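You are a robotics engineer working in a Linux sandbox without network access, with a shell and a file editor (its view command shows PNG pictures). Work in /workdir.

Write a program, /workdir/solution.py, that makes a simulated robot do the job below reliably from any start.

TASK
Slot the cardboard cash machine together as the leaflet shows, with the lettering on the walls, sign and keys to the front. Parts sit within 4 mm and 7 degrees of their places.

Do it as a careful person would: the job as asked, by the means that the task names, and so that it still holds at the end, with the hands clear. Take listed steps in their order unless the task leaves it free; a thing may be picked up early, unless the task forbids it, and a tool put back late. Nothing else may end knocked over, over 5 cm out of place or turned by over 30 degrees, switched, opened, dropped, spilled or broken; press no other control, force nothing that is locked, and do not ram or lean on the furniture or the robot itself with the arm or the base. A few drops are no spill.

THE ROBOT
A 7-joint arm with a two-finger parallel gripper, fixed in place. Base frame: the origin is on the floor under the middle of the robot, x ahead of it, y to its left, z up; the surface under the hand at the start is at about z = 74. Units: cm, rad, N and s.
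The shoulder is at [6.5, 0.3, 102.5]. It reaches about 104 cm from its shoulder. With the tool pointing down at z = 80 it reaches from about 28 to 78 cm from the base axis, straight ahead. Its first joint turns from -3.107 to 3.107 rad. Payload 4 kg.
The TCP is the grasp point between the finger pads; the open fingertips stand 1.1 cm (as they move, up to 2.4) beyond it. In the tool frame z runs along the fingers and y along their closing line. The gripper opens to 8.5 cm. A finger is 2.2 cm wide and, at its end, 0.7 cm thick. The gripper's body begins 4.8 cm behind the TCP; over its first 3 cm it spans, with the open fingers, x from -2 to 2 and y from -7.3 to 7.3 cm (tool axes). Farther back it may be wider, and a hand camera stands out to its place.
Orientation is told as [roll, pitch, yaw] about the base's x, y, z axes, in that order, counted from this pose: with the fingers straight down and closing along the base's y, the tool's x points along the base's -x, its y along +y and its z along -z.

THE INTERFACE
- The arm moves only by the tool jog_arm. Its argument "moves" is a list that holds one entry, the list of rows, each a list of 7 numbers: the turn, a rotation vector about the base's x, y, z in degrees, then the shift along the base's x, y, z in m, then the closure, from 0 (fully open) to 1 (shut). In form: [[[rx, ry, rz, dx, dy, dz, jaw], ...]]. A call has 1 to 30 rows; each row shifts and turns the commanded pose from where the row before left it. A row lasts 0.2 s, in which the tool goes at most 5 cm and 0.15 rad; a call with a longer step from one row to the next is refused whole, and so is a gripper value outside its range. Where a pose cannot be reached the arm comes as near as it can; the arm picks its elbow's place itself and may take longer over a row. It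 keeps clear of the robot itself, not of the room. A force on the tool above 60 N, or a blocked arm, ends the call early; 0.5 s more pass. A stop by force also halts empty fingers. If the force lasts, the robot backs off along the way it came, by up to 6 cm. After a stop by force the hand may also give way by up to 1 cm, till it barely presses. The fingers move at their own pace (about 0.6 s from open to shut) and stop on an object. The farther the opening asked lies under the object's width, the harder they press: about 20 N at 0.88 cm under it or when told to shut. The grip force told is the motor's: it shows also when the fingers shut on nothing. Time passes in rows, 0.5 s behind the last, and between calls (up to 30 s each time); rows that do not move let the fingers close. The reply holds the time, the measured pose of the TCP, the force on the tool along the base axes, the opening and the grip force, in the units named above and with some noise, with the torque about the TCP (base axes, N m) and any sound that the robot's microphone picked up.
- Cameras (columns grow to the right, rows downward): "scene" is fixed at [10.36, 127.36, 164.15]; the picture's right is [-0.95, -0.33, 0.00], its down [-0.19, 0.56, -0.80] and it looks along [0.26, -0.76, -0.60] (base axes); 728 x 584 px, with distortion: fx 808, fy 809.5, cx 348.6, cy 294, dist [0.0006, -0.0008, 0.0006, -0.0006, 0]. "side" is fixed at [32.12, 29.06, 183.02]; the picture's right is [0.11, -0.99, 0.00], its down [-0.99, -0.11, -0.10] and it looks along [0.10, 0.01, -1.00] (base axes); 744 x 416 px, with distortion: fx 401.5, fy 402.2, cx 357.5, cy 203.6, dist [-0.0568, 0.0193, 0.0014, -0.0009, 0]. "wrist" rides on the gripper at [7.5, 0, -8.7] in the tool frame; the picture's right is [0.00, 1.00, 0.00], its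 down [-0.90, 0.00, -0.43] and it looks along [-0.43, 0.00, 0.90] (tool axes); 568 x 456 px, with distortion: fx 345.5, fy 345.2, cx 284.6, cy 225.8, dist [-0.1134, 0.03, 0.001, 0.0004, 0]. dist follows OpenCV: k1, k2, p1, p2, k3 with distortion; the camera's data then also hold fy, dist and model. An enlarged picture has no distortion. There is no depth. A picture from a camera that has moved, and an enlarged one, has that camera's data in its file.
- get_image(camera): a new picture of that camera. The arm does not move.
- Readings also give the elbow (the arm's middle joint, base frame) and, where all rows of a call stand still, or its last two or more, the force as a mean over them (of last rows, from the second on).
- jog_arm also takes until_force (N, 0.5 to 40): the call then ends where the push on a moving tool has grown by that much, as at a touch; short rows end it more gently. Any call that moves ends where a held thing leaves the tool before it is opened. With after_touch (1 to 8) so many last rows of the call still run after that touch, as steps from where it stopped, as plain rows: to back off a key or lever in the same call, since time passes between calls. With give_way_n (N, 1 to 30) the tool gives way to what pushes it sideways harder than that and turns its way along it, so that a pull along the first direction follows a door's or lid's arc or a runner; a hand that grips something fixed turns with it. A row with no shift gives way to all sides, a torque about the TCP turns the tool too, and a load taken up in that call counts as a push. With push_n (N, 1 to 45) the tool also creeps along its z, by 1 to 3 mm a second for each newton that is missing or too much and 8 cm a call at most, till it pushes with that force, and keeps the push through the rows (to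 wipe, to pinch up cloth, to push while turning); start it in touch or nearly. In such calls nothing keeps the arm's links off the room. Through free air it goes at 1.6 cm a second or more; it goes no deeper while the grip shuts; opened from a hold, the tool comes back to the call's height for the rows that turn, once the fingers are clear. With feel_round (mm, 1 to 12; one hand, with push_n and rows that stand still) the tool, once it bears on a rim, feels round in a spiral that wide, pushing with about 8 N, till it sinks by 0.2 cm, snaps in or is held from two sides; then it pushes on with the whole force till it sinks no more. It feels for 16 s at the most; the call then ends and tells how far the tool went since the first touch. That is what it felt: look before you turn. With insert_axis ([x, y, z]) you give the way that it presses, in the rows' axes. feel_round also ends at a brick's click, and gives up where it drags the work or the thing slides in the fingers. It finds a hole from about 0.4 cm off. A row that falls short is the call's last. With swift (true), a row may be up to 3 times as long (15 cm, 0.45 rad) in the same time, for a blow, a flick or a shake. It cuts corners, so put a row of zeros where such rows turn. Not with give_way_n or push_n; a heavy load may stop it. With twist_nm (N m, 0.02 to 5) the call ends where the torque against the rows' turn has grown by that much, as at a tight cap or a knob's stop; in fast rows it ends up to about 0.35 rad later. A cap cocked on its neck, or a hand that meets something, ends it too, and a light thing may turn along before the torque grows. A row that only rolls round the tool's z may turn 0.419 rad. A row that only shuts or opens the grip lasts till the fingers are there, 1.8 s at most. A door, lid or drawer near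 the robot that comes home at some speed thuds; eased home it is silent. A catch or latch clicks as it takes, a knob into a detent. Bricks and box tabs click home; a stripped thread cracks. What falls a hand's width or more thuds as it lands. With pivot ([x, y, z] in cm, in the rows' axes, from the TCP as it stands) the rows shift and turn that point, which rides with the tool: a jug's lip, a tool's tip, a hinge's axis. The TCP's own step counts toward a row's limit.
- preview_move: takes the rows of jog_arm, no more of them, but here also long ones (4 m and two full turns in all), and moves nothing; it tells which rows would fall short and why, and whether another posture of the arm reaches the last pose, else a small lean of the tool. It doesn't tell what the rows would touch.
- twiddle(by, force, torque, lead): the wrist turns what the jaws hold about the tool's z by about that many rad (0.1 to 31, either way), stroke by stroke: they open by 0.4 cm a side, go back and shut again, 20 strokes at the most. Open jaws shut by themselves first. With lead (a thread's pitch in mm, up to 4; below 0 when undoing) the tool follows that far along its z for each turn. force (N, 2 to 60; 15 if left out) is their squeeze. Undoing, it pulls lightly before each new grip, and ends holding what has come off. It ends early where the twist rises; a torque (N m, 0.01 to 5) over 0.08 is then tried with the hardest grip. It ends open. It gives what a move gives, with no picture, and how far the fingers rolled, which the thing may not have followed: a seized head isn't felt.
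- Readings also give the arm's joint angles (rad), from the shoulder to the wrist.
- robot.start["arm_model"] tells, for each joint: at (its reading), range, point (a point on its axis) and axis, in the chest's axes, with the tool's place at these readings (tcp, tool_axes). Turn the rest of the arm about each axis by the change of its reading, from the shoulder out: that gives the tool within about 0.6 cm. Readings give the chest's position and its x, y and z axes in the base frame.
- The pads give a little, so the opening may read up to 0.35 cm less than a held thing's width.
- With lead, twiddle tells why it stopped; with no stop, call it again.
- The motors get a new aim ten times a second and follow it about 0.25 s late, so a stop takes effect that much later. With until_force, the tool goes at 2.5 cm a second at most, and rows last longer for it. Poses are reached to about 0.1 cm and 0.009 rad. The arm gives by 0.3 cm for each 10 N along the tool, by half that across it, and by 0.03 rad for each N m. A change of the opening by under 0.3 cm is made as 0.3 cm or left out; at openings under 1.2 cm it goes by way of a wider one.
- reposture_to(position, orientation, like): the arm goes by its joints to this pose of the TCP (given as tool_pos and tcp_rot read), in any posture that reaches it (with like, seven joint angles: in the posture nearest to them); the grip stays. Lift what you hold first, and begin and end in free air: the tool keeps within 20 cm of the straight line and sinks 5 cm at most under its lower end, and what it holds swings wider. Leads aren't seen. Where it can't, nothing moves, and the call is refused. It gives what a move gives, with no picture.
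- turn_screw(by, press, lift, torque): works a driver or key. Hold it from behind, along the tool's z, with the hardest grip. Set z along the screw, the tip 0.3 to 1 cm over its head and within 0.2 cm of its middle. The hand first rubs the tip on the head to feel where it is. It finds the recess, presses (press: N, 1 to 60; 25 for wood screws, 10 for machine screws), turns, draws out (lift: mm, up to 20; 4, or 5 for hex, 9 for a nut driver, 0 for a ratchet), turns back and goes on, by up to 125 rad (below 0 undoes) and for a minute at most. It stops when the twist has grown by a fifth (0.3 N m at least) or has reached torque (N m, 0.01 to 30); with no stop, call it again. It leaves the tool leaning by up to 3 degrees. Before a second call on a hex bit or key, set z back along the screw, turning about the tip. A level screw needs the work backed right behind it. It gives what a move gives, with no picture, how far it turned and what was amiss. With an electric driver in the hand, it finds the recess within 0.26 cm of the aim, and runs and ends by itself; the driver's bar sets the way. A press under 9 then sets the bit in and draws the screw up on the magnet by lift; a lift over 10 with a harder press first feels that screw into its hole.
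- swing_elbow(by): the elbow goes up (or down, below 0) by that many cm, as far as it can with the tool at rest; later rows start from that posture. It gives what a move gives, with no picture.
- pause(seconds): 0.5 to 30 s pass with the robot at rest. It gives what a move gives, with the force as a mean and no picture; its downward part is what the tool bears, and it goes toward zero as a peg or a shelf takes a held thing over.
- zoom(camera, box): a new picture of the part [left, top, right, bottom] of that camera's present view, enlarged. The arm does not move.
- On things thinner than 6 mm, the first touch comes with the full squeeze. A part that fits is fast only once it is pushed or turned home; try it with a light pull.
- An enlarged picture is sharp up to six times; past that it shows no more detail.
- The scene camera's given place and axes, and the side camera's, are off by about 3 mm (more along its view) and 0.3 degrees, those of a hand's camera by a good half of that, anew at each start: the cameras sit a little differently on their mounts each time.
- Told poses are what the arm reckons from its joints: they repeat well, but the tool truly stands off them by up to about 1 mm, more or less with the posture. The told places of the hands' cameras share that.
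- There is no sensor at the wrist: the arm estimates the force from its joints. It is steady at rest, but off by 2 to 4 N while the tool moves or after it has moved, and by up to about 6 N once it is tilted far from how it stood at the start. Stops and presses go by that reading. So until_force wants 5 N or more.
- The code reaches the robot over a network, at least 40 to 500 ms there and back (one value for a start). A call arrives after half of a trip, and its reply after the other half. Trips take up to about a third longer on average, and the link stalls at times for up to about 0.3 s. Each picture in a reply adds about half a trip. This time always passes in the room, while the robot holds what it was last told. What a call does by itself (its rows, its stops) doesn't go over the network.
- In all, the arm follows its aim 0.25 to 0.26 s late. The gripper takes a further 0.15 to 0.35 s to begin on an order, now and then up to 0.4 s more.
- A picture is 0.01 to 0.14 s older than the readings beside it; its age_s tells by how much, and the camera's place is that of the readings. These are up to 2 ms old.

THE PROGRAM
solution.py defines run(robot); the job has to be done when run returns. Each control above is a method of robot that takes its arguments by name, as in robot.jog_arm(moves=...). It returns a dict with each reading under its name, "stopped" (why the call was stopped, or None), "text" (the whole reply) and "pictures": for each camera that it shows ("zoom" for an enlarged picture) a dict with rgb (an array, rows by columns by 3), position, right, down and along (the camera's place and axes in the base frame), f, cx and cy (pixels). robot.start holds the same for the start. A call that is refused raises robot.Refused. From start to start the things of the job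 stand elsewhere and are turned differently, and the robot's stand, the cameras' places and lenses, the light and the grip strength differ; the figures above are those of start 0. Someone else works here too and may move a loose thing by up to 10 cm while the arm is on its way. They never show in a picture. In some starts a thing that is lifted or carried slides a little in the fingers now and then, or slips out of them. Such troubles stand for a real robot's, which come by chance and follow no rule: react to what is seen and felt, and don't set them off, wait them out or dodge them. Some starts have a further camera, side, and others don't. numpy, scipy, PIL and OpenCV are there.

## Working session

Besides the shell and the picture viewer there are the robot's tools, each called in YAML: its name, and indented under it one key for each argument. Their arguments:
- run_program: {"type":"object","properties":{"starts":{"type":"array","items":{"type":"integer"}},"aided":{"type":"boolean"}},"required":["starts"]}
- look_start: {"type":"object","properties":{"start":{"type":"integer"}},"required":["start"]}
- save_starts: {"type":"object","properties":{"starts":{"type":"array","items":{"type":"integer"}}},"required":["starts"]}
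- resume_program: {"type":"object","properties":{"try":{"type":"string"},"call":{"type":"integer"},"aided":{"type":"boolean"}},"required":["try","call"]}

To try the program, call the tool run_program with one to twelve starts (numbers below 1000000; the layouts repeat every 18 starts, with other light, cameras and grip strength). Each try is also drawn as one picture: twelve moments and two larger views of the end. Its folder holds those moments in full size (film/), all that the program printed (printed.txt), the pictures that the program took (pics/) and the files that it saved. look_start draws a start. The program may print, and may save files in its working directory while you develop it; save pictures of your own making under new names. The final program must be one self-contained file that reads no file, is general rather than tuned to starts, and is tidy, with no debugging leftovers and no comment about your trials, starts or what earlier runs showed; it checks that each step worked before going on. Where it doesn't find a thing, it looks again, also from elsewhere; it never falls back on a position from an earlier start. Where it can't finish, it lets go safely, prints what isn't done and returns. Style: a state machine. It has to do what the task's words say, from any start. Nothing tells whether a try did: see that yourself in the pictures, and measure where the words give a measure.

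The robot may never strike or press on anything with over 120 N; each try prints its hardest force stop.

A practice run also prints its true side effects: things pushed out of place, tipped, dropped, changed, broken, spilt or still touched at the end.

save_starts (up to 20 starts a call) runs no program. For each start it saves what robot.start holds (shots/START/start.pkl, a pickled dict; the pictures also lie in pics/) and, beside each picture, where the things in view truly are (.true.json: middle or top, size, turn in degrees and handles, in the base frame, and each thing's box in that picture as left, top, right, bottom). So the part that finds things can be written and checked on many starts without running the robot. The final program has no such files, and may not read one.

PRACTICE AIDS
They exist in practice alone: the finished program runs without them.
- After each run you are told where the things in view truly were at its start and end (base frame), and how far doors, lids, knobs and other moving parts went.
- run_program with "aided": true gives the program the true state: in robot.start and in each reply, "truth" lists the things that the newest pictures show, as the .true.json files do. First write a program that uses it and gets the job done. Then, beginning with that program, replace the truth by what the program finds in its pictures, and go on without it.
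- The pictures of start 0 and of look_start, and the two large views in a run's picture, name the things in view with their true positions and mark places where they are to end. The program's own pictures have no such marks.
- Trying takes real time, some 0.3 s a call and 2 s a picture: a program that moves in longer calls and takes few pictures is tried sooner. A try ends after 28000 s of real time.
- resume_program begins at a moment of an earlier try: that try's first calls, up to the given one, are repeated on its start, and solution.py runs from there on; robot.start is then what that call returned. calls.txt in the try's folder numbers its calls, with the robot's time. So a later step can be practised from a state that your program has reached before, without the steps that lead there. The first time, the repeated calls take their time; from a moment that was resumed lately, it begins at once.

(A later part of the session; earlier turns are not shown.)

View /workdir/runs/012_start5/film.png

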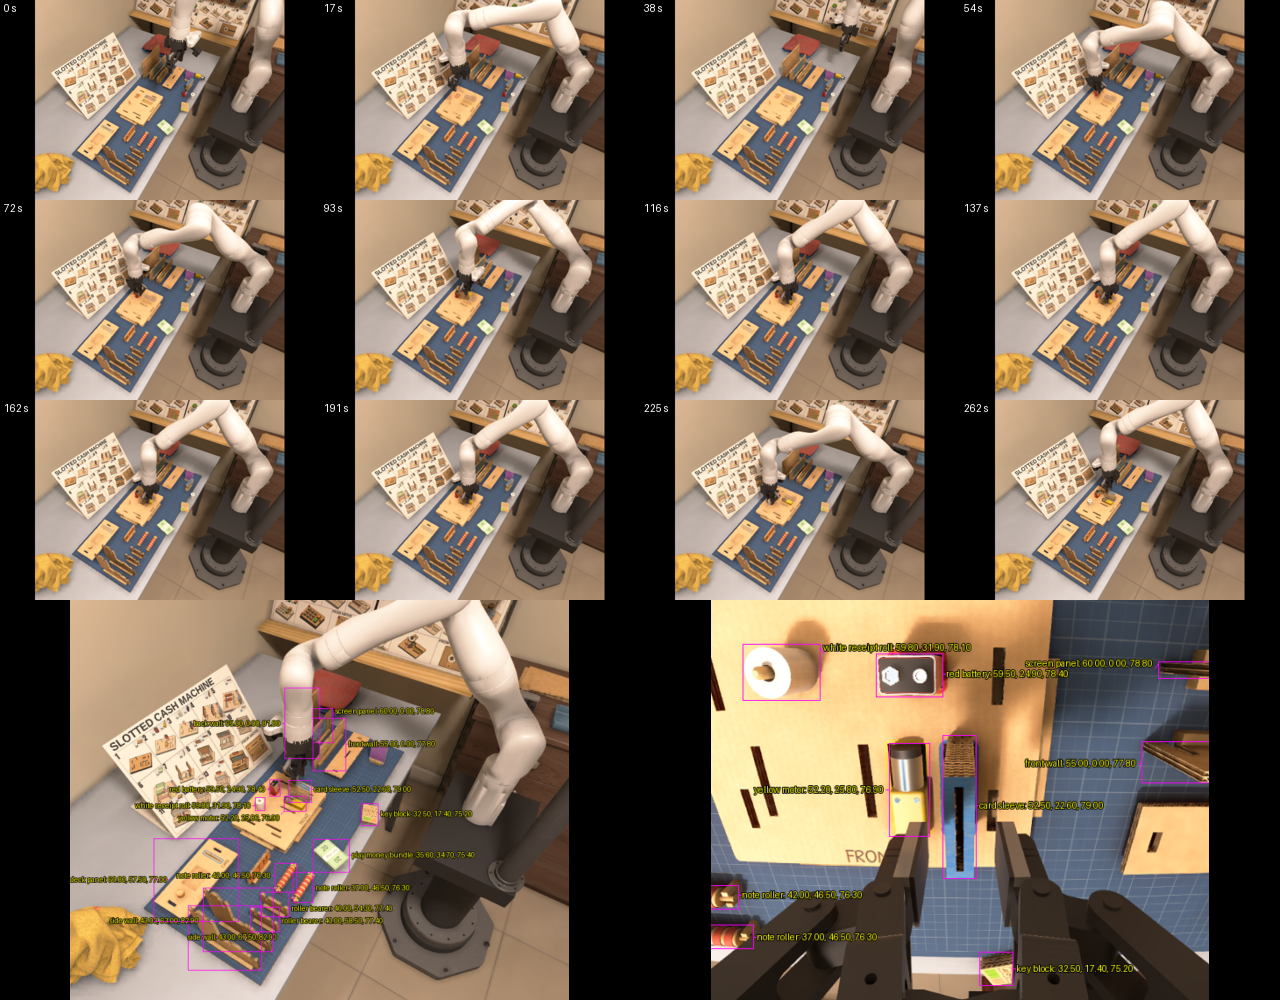

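```bash
cd /workdir && wc -l src/*.py *.py && cat src/a_geom.py src/b_parts.py
```

```text
   278 src/a_geom.py
   206 src/b_parts.py
   195 src/c_vision.py
   180 src/d_arm.py
   104 src/e_plan.py
   135 src/e_qgrasp.py
   198 src/f_find.py
   439 src/g_job.py
    14 ba.py
    17 build.py
    37 dev.py
   100 hooks.py
    28 kin.py
    90 lib0.py
     9 montage.py
     9 mv.py
    21 ortho.py
  1838 solution.py
    23 t1.py
    19 t10.py
    17 t11.py
     6 t2.py
    25 t3.py
    17 t4.py
    25 t5.py
    21 t6.py
    11 t7.py
     8 t8.py
    22 t9.py
    52 x1.py
     2 x2.py
  4146 total
from functools import cached_property, lru_cache

import cv2
import numpy as np
from scipy.ndimage import maximum_filter1d
from scipy.optimize import least_squares
from scipy.spatial.transform import Rotation

# ----------------------------------------------------------------------------
# Poses (4 x 4, cm) and solids
# ----------------------------------------------------------------------------

X, Y, Z = np.eye(3)
norm = np.linalg.norm


def unit(v):
    v = np.asarray(v, float)
    return v / np.maximum(norm(v, axis=-1, keepdims=True), 1e-12)


def thinned(rows, most):
    return rows[np.linspace(0, len(rows) - 1, most).astype(int)] if len(rows) > most else rows


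def pose(p=(0, 0, 0), R=None):
    T = np.eye(4)
    T[:3, 3] = p
    if R is not None:
        T[:3, :3] = R
    return T


def turn(axis, degrees):
    return Rotation.from_rotvec(unit(axis) * np.radians(degrees)).as_matrix()


def inv(T):
    return pose(-T[:3, :3].T @ T[:3, 3], T[:3, :3].T)


def apply(T, points):
    return np.asarray(points, float) @ T[:3, :3].T + T[:3, 3]


def step(d):
    """The pose of a shift and a rotation vector, given as six numbers."""
    return pose(d[:3], Rotation.from_rotvec(d[3:]).as_matrix())


def unstep(T):
    return np.r_[T[:3, 3], Rotation.from_matrix(T[:3, :3]).as_rotvec()]


def shifted(T, d):
    return pose(d) @ T


def apart(A, B):
    """The distance (cm) and the angle (degrees) between two poses."""
    d = unstep(inv(A) @ B)
    return norm(d[:3]), np.degrees(norm(d[3:]))


def between(A, B, share):
    """The pose that lies this share of the straight way from A to B."""
    return A @ step(unstep(inv(A) @ B) * share)


def spread(shift, degrees, axes=None, pivot=(0, 0, 0)):
    """A 6 x 6 basis of likely pose errors, along and about axes through a pivot."""
    axes = np.eye(3) if axes is None else axes
    B = np.zeros((6, 6))
    B[:3, :3] = axes * np.broadcast_to(shift, 3)
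    B[3:, 3:] = axes * np.radians(np.broadcast_to(degrees, 3))
    B[:3, 3:] = np.cross(pivot, B[3:, 3:].T).T
    return B


def rect(u, v, width, height):
    w, h = width / 2, height / 2
    return [(u - w, v - h), (u + w, v - h), (u + w, v + h), (u - w, v + h)]


def circle(u, v, diameter, sides=28):
    a = np.arange(sides) * 2 * np.pi / sides
    return np.c_[u + diameter / 2 * np.cos(a), v + diameter / 2 * np.sin(a)]


def rounded(u, v, width, height, radius):
    a = np.radians([0, 30, 60, 90])
    corners = rect(u, v, width - 2 * radius, height - 2 * radius)
    return [(x + radius * np.cos(b), y + radius * np.sin(b))
            for k, (x, y) in enumerate(corners) for b in a + np.pi * (1 + k / 2)]


class Prism:
    """An outline with holes, drawn out from lo to hi along the axis 'x', 'y' or 'z'.

    The outline's coordinates are the two other axes, in alphabetical order.
    """

    def __init__(self, axis, lo, hi, outline, holes=(), colour='card'):
        k = 'xyz'.index(axis)
        self.axes = np.eye(3)[[i for i in range(3) if i != k] + [k]]
        self.lo, self.hi, self.colour = lo, hi, colour
        starts, ends, before = [], [], []
        for i, loop in enumerate([outline, *holes]):
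            a = np.array(loop, float)
            if (cv2.contourArea(a.astype(np.float32), True) > 0) != (i == 0):
                a = a[::-1]
            starts.append(a)
            ends.append(np.roll(a, -1, 0))
            before.append(np.roll(a, 1, 0))
        self.a, self.b, before = np.vstack(starts), np.vstack(ends), np.vstack(before)
        self.out = unit((self.b - self.a)[:, ::-1] * [1, -1])
        self.out_before = unit((self.a - before)[:, ::-1] * [1, -1])
        self.low, self.high = np.r_[self.a.min(0), lo], np.r_[self.a.max(0), hi]

    def lift(self, uv, w):
        return np.c_[uv, np.broadcast_to(w, len(uv))] @ self.axes

    def encloses(self, uv):
        u, v = uv[:, :1], uv[:, 1:2]
        (au, av), (bu, bv) = self.a.T, self.b.T
        crossing = ((av > v) != (bv > v)) & (u < au + (v - av) * (bu - au) / (bv - av + 1e-12))
        return crossing.sum(1) % 2 == 1

    def gaps(self, points):
        """The distance of each point from the solid, negative inside it."""
        p = points @ self.axes.T
        e = self.b - self.a
        d = p[:, None, :2] - self.a
        t = np.clip((d * e).sum(2) / (e * e).sum(1), 0, 1)
        side = norm(d - t[..., None] * e, axis=2).min(1) * np.where(self.encloses(p), -1, 1)
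        cap = np.maximum(self.lo - p[:, 2], p[:, 2] - self.hi)
        return np.hypot(side.clip(0), cap.clip(0)) + np.minimum(np.maximum(side, cap), 0)

    def blocks(self, points, eye):
        """Whether the solid lies between each point and the eye."""
        p = points @ self.axes.T
        d = self.axes @ eye - p
        d[np.abs(d) < 1e-9] = 1e-9
        t = np.sort([(self.low + 0.01 - p) / d, (self.high - 0.01 - p) / d], 0)
        t0, t1 = t[0].max(1).clip(0.04 / norm(d, axis=1)), t[1].min(1).clip(None, 1)
        hit = t0 < t1
        if hit.any():
            s = p[hit, :2] + t0[hit, None] * d[hit, :2]
            r = (t1 - t0)[hit, None] * d[hit, :2]
            e, g = self.b - self.a, self.a - s[:, None]
            det = r[:, :1] * e[:, 1] - r[:, 1:] * e[:, 0] + 1e-12
            along = (g[..., 0] * e[:, 1] - g[..., 1] * e[:, 0]) / det
            on = (g[..., 0] * r[:, 1:] - g[..., 1] * r[:, :1]) / det
            hit[hit] = self.encloses(s) | ((along > 0) & (along < 1) & (on > 0) & (on < 1)).any(1)
        return hit

    def edges(self, spacing):
        """Points on the convex edges, each with its direction and its two faces' normals."""
        rows = []
        up = self.axes[2]
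        a0, a1 = self.lift(self.a, self.lo), self.lift(self.a, self.hi)
        run, out = self.lift(self.b - self.a, 0), self.lift(self.out, 0)
        before = self.lift(self.out_before, 0)
        for i in range(len(self.a)):
            lines = [(a0[i], run[i], -up, out[i]), (a1[i], run[i], up, out[i])]
            if before[i] @ run[i] < 0:
                lines.append((a0[i], a1[i] - a0[i], before[i], out[i]))
            for start, d, n1, n2 in lines:
                n = max(1, round(norm(d) / spacing))
                rows += [(start + d * (j + 0.5) / n, unit(d), n1, n2) for j in range(n)]
        return np.array(rows)

    def skin(self, spacing):
        """Points on the faces, each with its normal."""
        n = np.maximum(2, np.round((self.high - self.low) / spacing)).astype(int)
        u, v, w = (self.low[i] + (np.arange(n[i]) + 0.5) / n[i] * (self.high - self.low)[i]
                   for i in range(3))
        uv = np.stack(np.meshgrid(u, v), -1).reshape(-1, 2)
        uv = uv[self.encloses(uv)]
        rows = [(p, s * self.axes[2]) for h, s in ((self.lo, -1), (self.hi, 1))
                for p in self.lift(uv, h)]
        ends = np.cumsum(norm(self.b - self.a, axis=1))
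        for s in np.arange(spacing / 2, ends[-1], spacing):
            i = np.searchsorted(ends, s)
            at = self.b[i] - unit(self.b[i] - self.a[i]) * (ends[i] - s)
            rows += [(np.r_[at, h] @ self.axes, np.r_[self.out[i], 0] @ self.axes) for h in w]
        return np.array(rows)


def box(x, y, z, colour='card'):
    return Prism('z', z[0], z[1], rect(np.mean(x), np.mean(y), np.ptp(x), np.ptp(y)), colour=colour)


class Shape:
    """A rigid body made of prisms. Each prism in `paint` colours the surface within it."""

    def __init__(self, *prisms, spacing=0.3, paint=()):
        self.prisms, self.spacing, self.paint = prisms, spacing, paint
        self.corners = np.vstack([p.lift(p.a, h) for p in prisms for h in (p.lo, p.hi)])
        self.low, self.high = self.corners.min(0), self.corners.max(0)

    @cached_property
    def edges(self):
        return np.vstack([self.exposed(p, p.edges(self.spacing)) for p in self.prisms])

    @cached_property
    def skin(self):
        """Points on the surface with their normals, and the names of their colours."""
        skins = [self.exposed(p, p.skin(2 * self.spacing)) for p in self.prisms]
        rows = np.vstack(skins)
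        colours = np.array([p.colour for p, s in zip(self.prisms, skins) for _ in s], object)
        for patch in self.paint:
            colours[patch.gaps(rows[:, 0]) < 0] = patch.colour
        return rows, colours

    def exposed(self, prism, rows):
        for other in self.prisms:
            if other is not prism:
                rows = rows[other.gaps(rows[:, 0]) > -0.01]
        return rows

    def gaps(self, T, points, within=2.0):
        """The points' distances from the body at the pose T, told up to a limit."""
        p = apply(inv(T), points)
        gap = np.full(len(p), within)
        close = np.flatnonzero(((p > self.low - within) & (p < self.high + within)).all(1))
        for prism in self.prisms if len(close) else ():
            q = p[close] @ prism.axes.T
            near = close[((q > prism.low - within) & (q < prism.high + within)).all(1)]
            if len(near):
                gap[near] = np.minimum(gap[near], prism.gaps(p[near]))
        return gap

    def blocks(self, T, points, eye):
        back = inv(T)
        p, eye = apply(back, points), apply(back, eye)
        lowest, highest = np.minimum(p.min(0), eye), np.maximum(p.max(0), eye)
        if (lowest > self.high).any() or (highest < self.low).any():
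            return np.zeros(len(p), bool)
        return np.any([prism.blocks(p, eye) for prism in self.prisms], 0)


class Group:
    """Several bodies, each a shape with its pose, taken as one."""

    def __init__(self, bodies):
        self.bodies = list(bodies)
        self.edges = np.vstack([shape.edges @ T[:3, :3].T + np.outer([1, 0, 0, 0], T[:3, 3])
                                for shape, T in self.bodies])

    def blocks(self, T, points, eye):
        return np.any([shape.blocks(T @ at, points, eye) for shape, at in self.bodies], 0)


class Obstacles:
    """Bodies that a moving shape has to keep clear of."""

    def __init__(self, bodies):
        self.bodies = list(bodies)
        self.points = Group(self.bodies).edges[:, 0]
        corners = [apply(T, shape.corners) for shape, T in self.bodies]
        self.low, self.high = (np.array([f(c, 0) for c in corners]) for f in (np.min, np.max))

    def gap(self, shape, T, within):
        """The least distance of the shape at the pose T from them, told up to a limit."""
        corners = apply(T, shape.corners)
        low, high = corners.min(0) - within, corners.max(0) + within
        near = self.points[((self.points > low) & (self.points < high)).all(1)]
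        gap = shape.gaps(T, near, within).min(initial=within)
        for i in np.flatnonzero(((self.high > low) & (self.low < high)).all(1)):
            body, at = self.bodies[i]
            gap = min(gap, body.gaps(at, corners, within).min())
        return gap

    def gaps(self, points, within):
        """The points' distances from them, told up to a limit."""
        flat = points.reshape(-1, 3)
        return np.min([shape.gaps(T, flat, within) for shape, T in self.bodies], 0).reshape(points.shape[:-1])

# ----------------------------------------------------------------------------
# The kit. Its frame: origin in the middle of the base's top, x to the back,
# y to the left. Each part has these axes when it sits in its place.
# ----------------------------------------------------------------------------

MAT, TABLE = -1.8, -2.6
BOARD = 0.3


def notch(u, edge, end, width=0.68):
    """A slot with a flared mouth, for an outline that runs along `edge` toward lower u."""
    w, flare = width / 2, edge + 0.5 * np.sign(end - edge)
    return [(u + w + 0.2, edge), (u + w, flare), (u + w, end),
            (u - w, end), (u - w, flare), (u - w - 0.2, edge)]


def tab(u, edge, end, width):
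    """A tab with cut corners, for an outline that runs along `edge` toward lower u."""
    w, cut = width / 2, end - 0.4 * np.sign(end - edge)
    return [(u + w, edge), (u + w, cut), (u + w - 0.2, end),
            (u - w + 0.2, end), (u - w, cut), (u - w, edge)]


def cross_wall(height, slots, holes=()):
    h = height / 2
    outline = [(10.2, -h), *notch(8.5, -h, slots - h), *notch(-8.5, -h, slots - h),
               (-10.2, -h), (-10.2, h), (10.2, h)]
    return Shape(Prism('x', -BOARD, BOARD, outline, holes))


BASE_SLOTS = [rect(x, y, 3.06, 0.65) for x in (-4.2, 4.2) for y in (-8.5, 8.5)] \
    + [rect(-2.25, y, 5.06, 0.65) for y in (6.8, -0.45)]
POCKETS = {'red': (4.5, -4.03, 1.82, 2.75), 'yellow': (-2.82, -3.15, 6.3, 2.31),
           'blue': (-2.82, -6.35, 6.3, 1.92)}
PEG = (4.8, 3.0)
BASE = Shape(Prism('z', -0.6, 0, rounded(0, 0, 17.65, 22.43, 0.5),
                   BASE_SLOTS + [rect(*p) for p in POCKETS.values()]),
             Prism('z', 0, 3.6, circle(*PEG, 0.6, 16)))
BASE.edges = BASE.edges[BASE.edges[:, 0, 2] > -0.01]

BATTERY = Shape(Prism('z', -2.4, 2.1, rounded(0, 0, 1.7, 2.6, 0.15), colour='red'),
                *(Prism('z', 2.1, 2.4, circle(0, y, 0.7, 12), colour='any') for y in (-0.63, 0.63)),
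                spacing=0.15, paint=[box((-1, 1), (-2, 2), (1, 3), 'any')])
MOTOR = Shape(box((-3.1, 0.6), (-1.1, 1.1), (-0.95, 0.95), 'yellow'),
              Prism('x', 0.6, 3.1, circle(0, 0, 1.9), colour='metal'), spacing=0.15)
ROLL = Shape(Prism('z', -1.5, 1.5, circle(0, 0, 2.4), [circle(0, 0, 0.8, 16)], 'white'), spacing=0.15)
SLEEVE = Shape(Prism('z', -2.7, 2.7, rect(0, 0, 6.2, 1.8), [rect(0, 0, 5.2, 0.5)]), spacing=0.2,
               paint=[box((-4, 4), (-1, 1), (2.65, 3), 'blue')])
MONEY = Shape(box((-4, 4), (-2.6, 2.6), (-0.6, 0.6), 'mint'), spacing=0.2,
              paint=[box((-0.8, 0.8), (-3, 3), (-1, 1), 'any')])
KEYS = Shape(Prism('z', -0.6, 0.6, rounded(0, 0, 4.4, 5.6, 0.3)), spacing=0.2,
             paint=[box((-1.9, 0.3), (-2.5, -1.5), (0.55, 1), 'green')])
BEARER = Shape(Prism('y', -BOARD, BOARD, [
    (3.6, 2.6), *notch(2.2, 2.6, 0.65, 0.66), *notch(-2.2, 2.6, 0.65, 0.66), (-3.6, 2.6),
    (-3.6, -1.4), *tab(0, -1.4, -2.55, 5.0)[::-1], (3.6, -1.4)]), spacing=0.15)
ROLLER = Shape(Prism('y', -4.4, 4.4, circle(0, 0, 0.6, 16)), Prism('y', -3.15, 3.15, circle(0, 0, 1.66)),
               *(Prism('y', y - 0.42, y + 0.42, circle(0, 0, 1.8), colour='red')
                 for y in 1.22 * np.arange(-2, 3)), spacing=0.2)
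SIDE = Shape(Prism('y', -BOARD, BOARD, np.add((0, -6.92), [
    (7.8, 14), *notch(6.6, 14, 11), *tab(4.8, 14, 15, 1.6), *notch(3, 14, 11), (1.8, 14), (1.8, 6),
    *tab(-2.5, 6, 7, 2.4), *notch(-6.6, 6, 3), (-7.8, 6), (-7.8, 0),
    *tab(-4.2, 0, -1.15, 3)[::-1], *tab(4.2, 0, -1.15, 3)[::-1], (7.8, 0)])), spacing=0.2)
FRONT = cross_wall(6, 3, [rect(3.2, 0.48, 5.8, 0.75)])
BACK = cross_wall(14, 11)
SCREEN = cross_wall(8, 5)
KNOB = (0.2, 5.8)
DECK_HOLES = [rect(0.65, y, 2.52, 0.74) for y in (-8.5, 8.5)] + [rect(0.35, -6.35, 5.2, 0.5)]
DECK = Shape(Prism('z', -0.3, 0.3, rect(0, 0, 9.3, 20.4), DECK_HOLES + [rect(0.15, 0.5, 4.52, 5.72)]),
             Prism('z', 0.3, 1.8, circle(*KNOB, 1.8)))
CARD = Shape(Prism('y', -0.15, 0.15, [(-2.5, 4.1), (2.5, 4.1), *tab(0, 0, -4.1, 5)[1:-1]], colour='purple'),
             spacing=0.15)
ROOF = Shape(Prism('z', -0.3, 0.3, rect(0, 0, 5.8, 20.4),
                   [rect(0, y, 1.72, 0.74) for y in (-8.5, 8.5)] + [rect(0, 0, 0.65, 4.05)]))
SIGN = Shape(Prism('x', -BOARD, BOARD, [(4.5, -1.12), *tab(0, -1.12, -2.27, 4), (-4.5, -1.12),
                                        (-4.5, 2.28), (4.5, 2.28)], colour='orange'), spacing=0.2)


def rails(x, y, axis, length, gap=0.36):
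    """The two low rails between which a panel stands."""
    spans = [((-length / 2, length / 2), s * np.array([gap, gap + 0.8])) for s in (-1, 1)]
    return [box(x + np.array(u), y + np.array(v), (MAT, MAT + 0.9))
            for u, v in (s if axis == 'x' else s[::-1] for s in spans)]


FIXTURES = Shape(
    box((-8.8, 8.8), (-11.2, 11.2), (MAT, -0.6)),
    *(box((s * 8.85, s * 9.7), (-6.6, 6.6), (MAT, -0.9)) for s in (-1, 1)),
    *(box((-5.2, 5.2), (s * 11.25, s * 12.1), (MAT, -0.9)) for s in (-1, 1)),
    *(r for x in (0, 5, 10) for r in rails(x, -29, 'y', 16.4)),
    *(r for y in (25.3, 29.5) for r in rails(-15, y, 'x', 5.8)),
    *(r for y in (34, 38.5) for r in rails(-12, y, 'x', 12.5)),
    *rails(-6.1, 19, 'y', 7.2), *rails(-15.4, -32.4, 'x', 4, 0.2),
    *(box((x - 0.85, x + 0.85), (y - 0.3, y + 0.3), (MAT, 0)) for x in (-18, -13) for y in (13.7, 21.3)),
    spacing=0.6)
CUTTING_MAT = Shape(box((-21.3, 12.1), (-40.9, 40.7), (TABLE, MAT)), spacing=0.6)
ROOM = Shape(box((-40, 60), (-90, 90), (TABLE - 5, TABLE)),
             Prism('y', -22, 24, [(17, TABLE), (30, 30), (45, TABLE)]), spacing=3)


def faces(axes, size, middle=(0, 0, 0)):
    """Pinches across a block. A pinch is the prism between the pads, with its pose on the part."""
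    return [(Prism('xyz'[k], -size[k] / 2, size[k] / 2, rect(0, 0, *np.delete(size, k) - 0.2)), pose(middle))
            for k in map('xyz'.index, axes)]


def diameters(diameter, height, middle=(0, 0, 0)):
    """Pinches across an upright cylinder."""
    prism = Prism('y', -diameter / 2, diameter / 2, rect(0, 0, 0.3, height - 0.2))
    return [(prism, pose(middle, turn(Z, a))) for a in range(0, 180, 20)]


class Part:
    """A part of the kit.

    place: where its middle belongs. entry: how far above that it begins to engage.
    play: how far it may be off along x and y and still go in. hosts: the parts that take it.
    rack: where the kit has it standing, if it has a rack. pinches: how it can be held, by
    default by its faces. twins: turns that leave it the same. shy: how far to the front
    of its place it comes down, to pass a wall. detour: a way in that spares the arm's reach.
    """

    def __init__(self, name, shape, place, entry, play, hosts=(), rack=None, pinches=None,
                 twins=(np.eye(3),), shy=0.0, detour=None):
        self.name, self.shape, self.place, self.play, self.hosts = name, shape, pose(place), play, hosts
        self.rack = None if rack is None else pose(rack)
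        self.pinches = pinches or [(shape.prisms[0], np.eye(4))]
        self.twins, self.shy = [pose(R=R) for R in twins], shy
        self.ways = [np.array([*way, (0, 0, 0)], float) for way in ([(0, 0, entry)], detour) if way]


HALF_TURNS = [turn(Z, 0), turn(Z, 180)]
ALL_TURNS = [turn(Z, a) @ turn(X, b) for a in range(0, 360, 60) for b in (0, 180)]
BEARERS, SIDES = ('right bearer', 'left bearer'), ('right side wall', 'left side wall')

# In the order of the leaflet.
PARTS = [
    Part('battery', BATTERY, (*POCKETS['red'][:2], 1.6), 0.8, (0.08, 0.08),
         pinches=faces('xy', (1.7, 2.6, 4.4), (0, 0, -0.2)), twins=HALF_TURNS),
    Part('motor', MOTOR, (*POCKETS['yellow'][:2], 0.15), 0.8, (0.08, 0.08),
         pinches=faces('yz', (3.5, 2.2, 1.9), (-1.25, 0, 0))),
    Part('receipt roll', ROLL, (*PEG, 1.5), 4.0, (0.2, 0.2), pinches=diameters(2.4, 3), twins=ALL_TURNS),
    Part('card sleeve', SLEEVE, (*POCKETS['blue'][:2], 1.9), 0.8, (0.08, 0.08),
         pinches=faces('xy', (6.2, 1.8, 5.4)), twins=HALF_TURNS),
    *(Part(name, BEARER, (-2.25, y, 1.4), 1.15, (0.18, 0.07), rack=(-15, rack, MAT + 2.55))
      for name, y, rack in zip(BEARERS, (-0.45, 6.8), (25.3, 29.5))),
    *(Part(f'{name} roller', ROLLER, (x, 3.175, 2.35), 1.95, (0.15, 0.12), BEARERS, (rack, 17.5, -0.3),
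           faces('x', (1.8, 5.8, 0.5))) for name, x, rack in (('back', -0.05, -18), ('front', -4.45, -13))),
    Part('money', MONEY, (-2.1, 3.175, 3.85), 0.75, (0.15, 0.15), pinches=faces('xy', (8, 5.2, 1.2)),
         twins=HALF_TURNS),
    *(Part(name, SIDE, (0, y, 6.92), 1.15, (0.18, 0.07), rack=(-12, rack, MAT + 8.07))
      for name, y, rack in zip(SIDES, (-8.5, 8.5), (34, 38.5))),
    Part('front wall', FRONT, (-6.6, 0, 3), 6, (0.15, 0.15), SIDES, (0, -29, MAT + 3)),
    Part('back wall', BACK, (6.6, 0, 7), 14, (0.15, 0.15), SIDES, (10, -29, MAT + 7),
         detour=[(-2.4, 0, 15), (-2.4, 0, 12), (0, 0, 5.5)]),
    Part('screen', SCREEN, (3, 0, 10), 8, (0.15, 0.15), SIDES, (5, -29, MAT + 4)),
    Part('deck', DECK, (-3.15, 0, 6.3), 1.0, (0.15, 0.09), SIDES, (5.8, 28.5, -0.3),
         diameters(1.8, 1.4, (*KNOB, 1)), shy=1.0),
    Part('card', CARD, (-2.82, -6.35, 3.9), 6.8, (0.12, 0.11), ('deck',), (-15.4, -32.4, MAT + 4.1)),
    Part('key block', KEYS, (-3, 0.5, 6.9), 0.3, (0.08, 0.08), ('deck',), pinches=faces('xy', (4.4, 5.6, 1.2))),
    Part('roof', ROOF, (4.8, 0, 14.3), 1.0, (0.18, 0.09), SIDES, (-6.7, -29, -0.3), faces('x', (5.8, 20.4, 0.6))),
    Part('sign', SIGN, (4.8, 0, 15.72), 1.15, (0.07, 0.18), ('roof',), (-6.1, 19, MAT + 2.27)),
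]


# ----------------------------------------------------------------------------
# The hand, in the tool's frame
# ----------------------------------------------------------------------------

OPEN = 8.5


def tip(width):
    """How far the fingertips stand beyond the TCP at this opening."""
    return np.sqrt(5.75 ** 2 - (3.7 - (OPEN - width) / 2) ** 2) - 3.3


def pad_prisms(width):
    t = tip(width)
    outline = [(-1.1, t - 3.75), (1.1, t - 3.75), *rounded(0, t - 1, 2.2, 2, 0.37)[8:]]
    return [Prism('y', *sorted((s * width / 2, s * (width / 2 + 0.64))), outline) for s in (-1, 1)]


def finger_prisms(width):
    h, t = width / 2, tip(width)
    link = np.array([(h + 0.1, t - 3.8), (h + 1.4, t - 3.8), (h + 1.4, t - 4.7), (2, -8), (0.6, -8),
                     (h + 0.1, t - 4.8)])
    outer = np.array([(h + 0.7, t - 3.7), (h + 2.9, t - 4.3), (h + 3.2, t - 4.9), (6.8, t - 9),
                      (6.5, t - 10.3), (3, -9), (h + 0.7, t - 5.2)])
    rib = np.array(rect(h + 1.0, t - 2.4, 0.8, 3.6))
    return pad_prisms(width) + [Prism('x', -x, x, outline * (s, 1)) for s in (-1, 1)
                                for x, outline in ((0.8, rib), (1.7, link), (1.2, outer))]


PALM = [Prism('x', -2, 2, [(-2.2, -4.8), (2.2, -4.8), (4.2, -8), (4.2, -10.2), (-4.2, -10.2), (-4.2, -8)]),
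        Prism('z', -33, -10.1, circle(0, 0, 8, 12)), box((-5.4, -3), (-1.7, 1.7), (-12, -8.2)),
        box((3, 7.7), (-4.6, 4.6), (-16.5, -14))]
LENS = box((3.5, 9.8), (-1.7, 1.7), (-12.2, -8.2))


@lru_cache(None)
def hand(width, lens=True):
    return Shape(*finger_prisms(width), *PALM, *[LENS] * lens)


PADS = Shape(*pad_prisms(OPEN), spacing=0.15)
```

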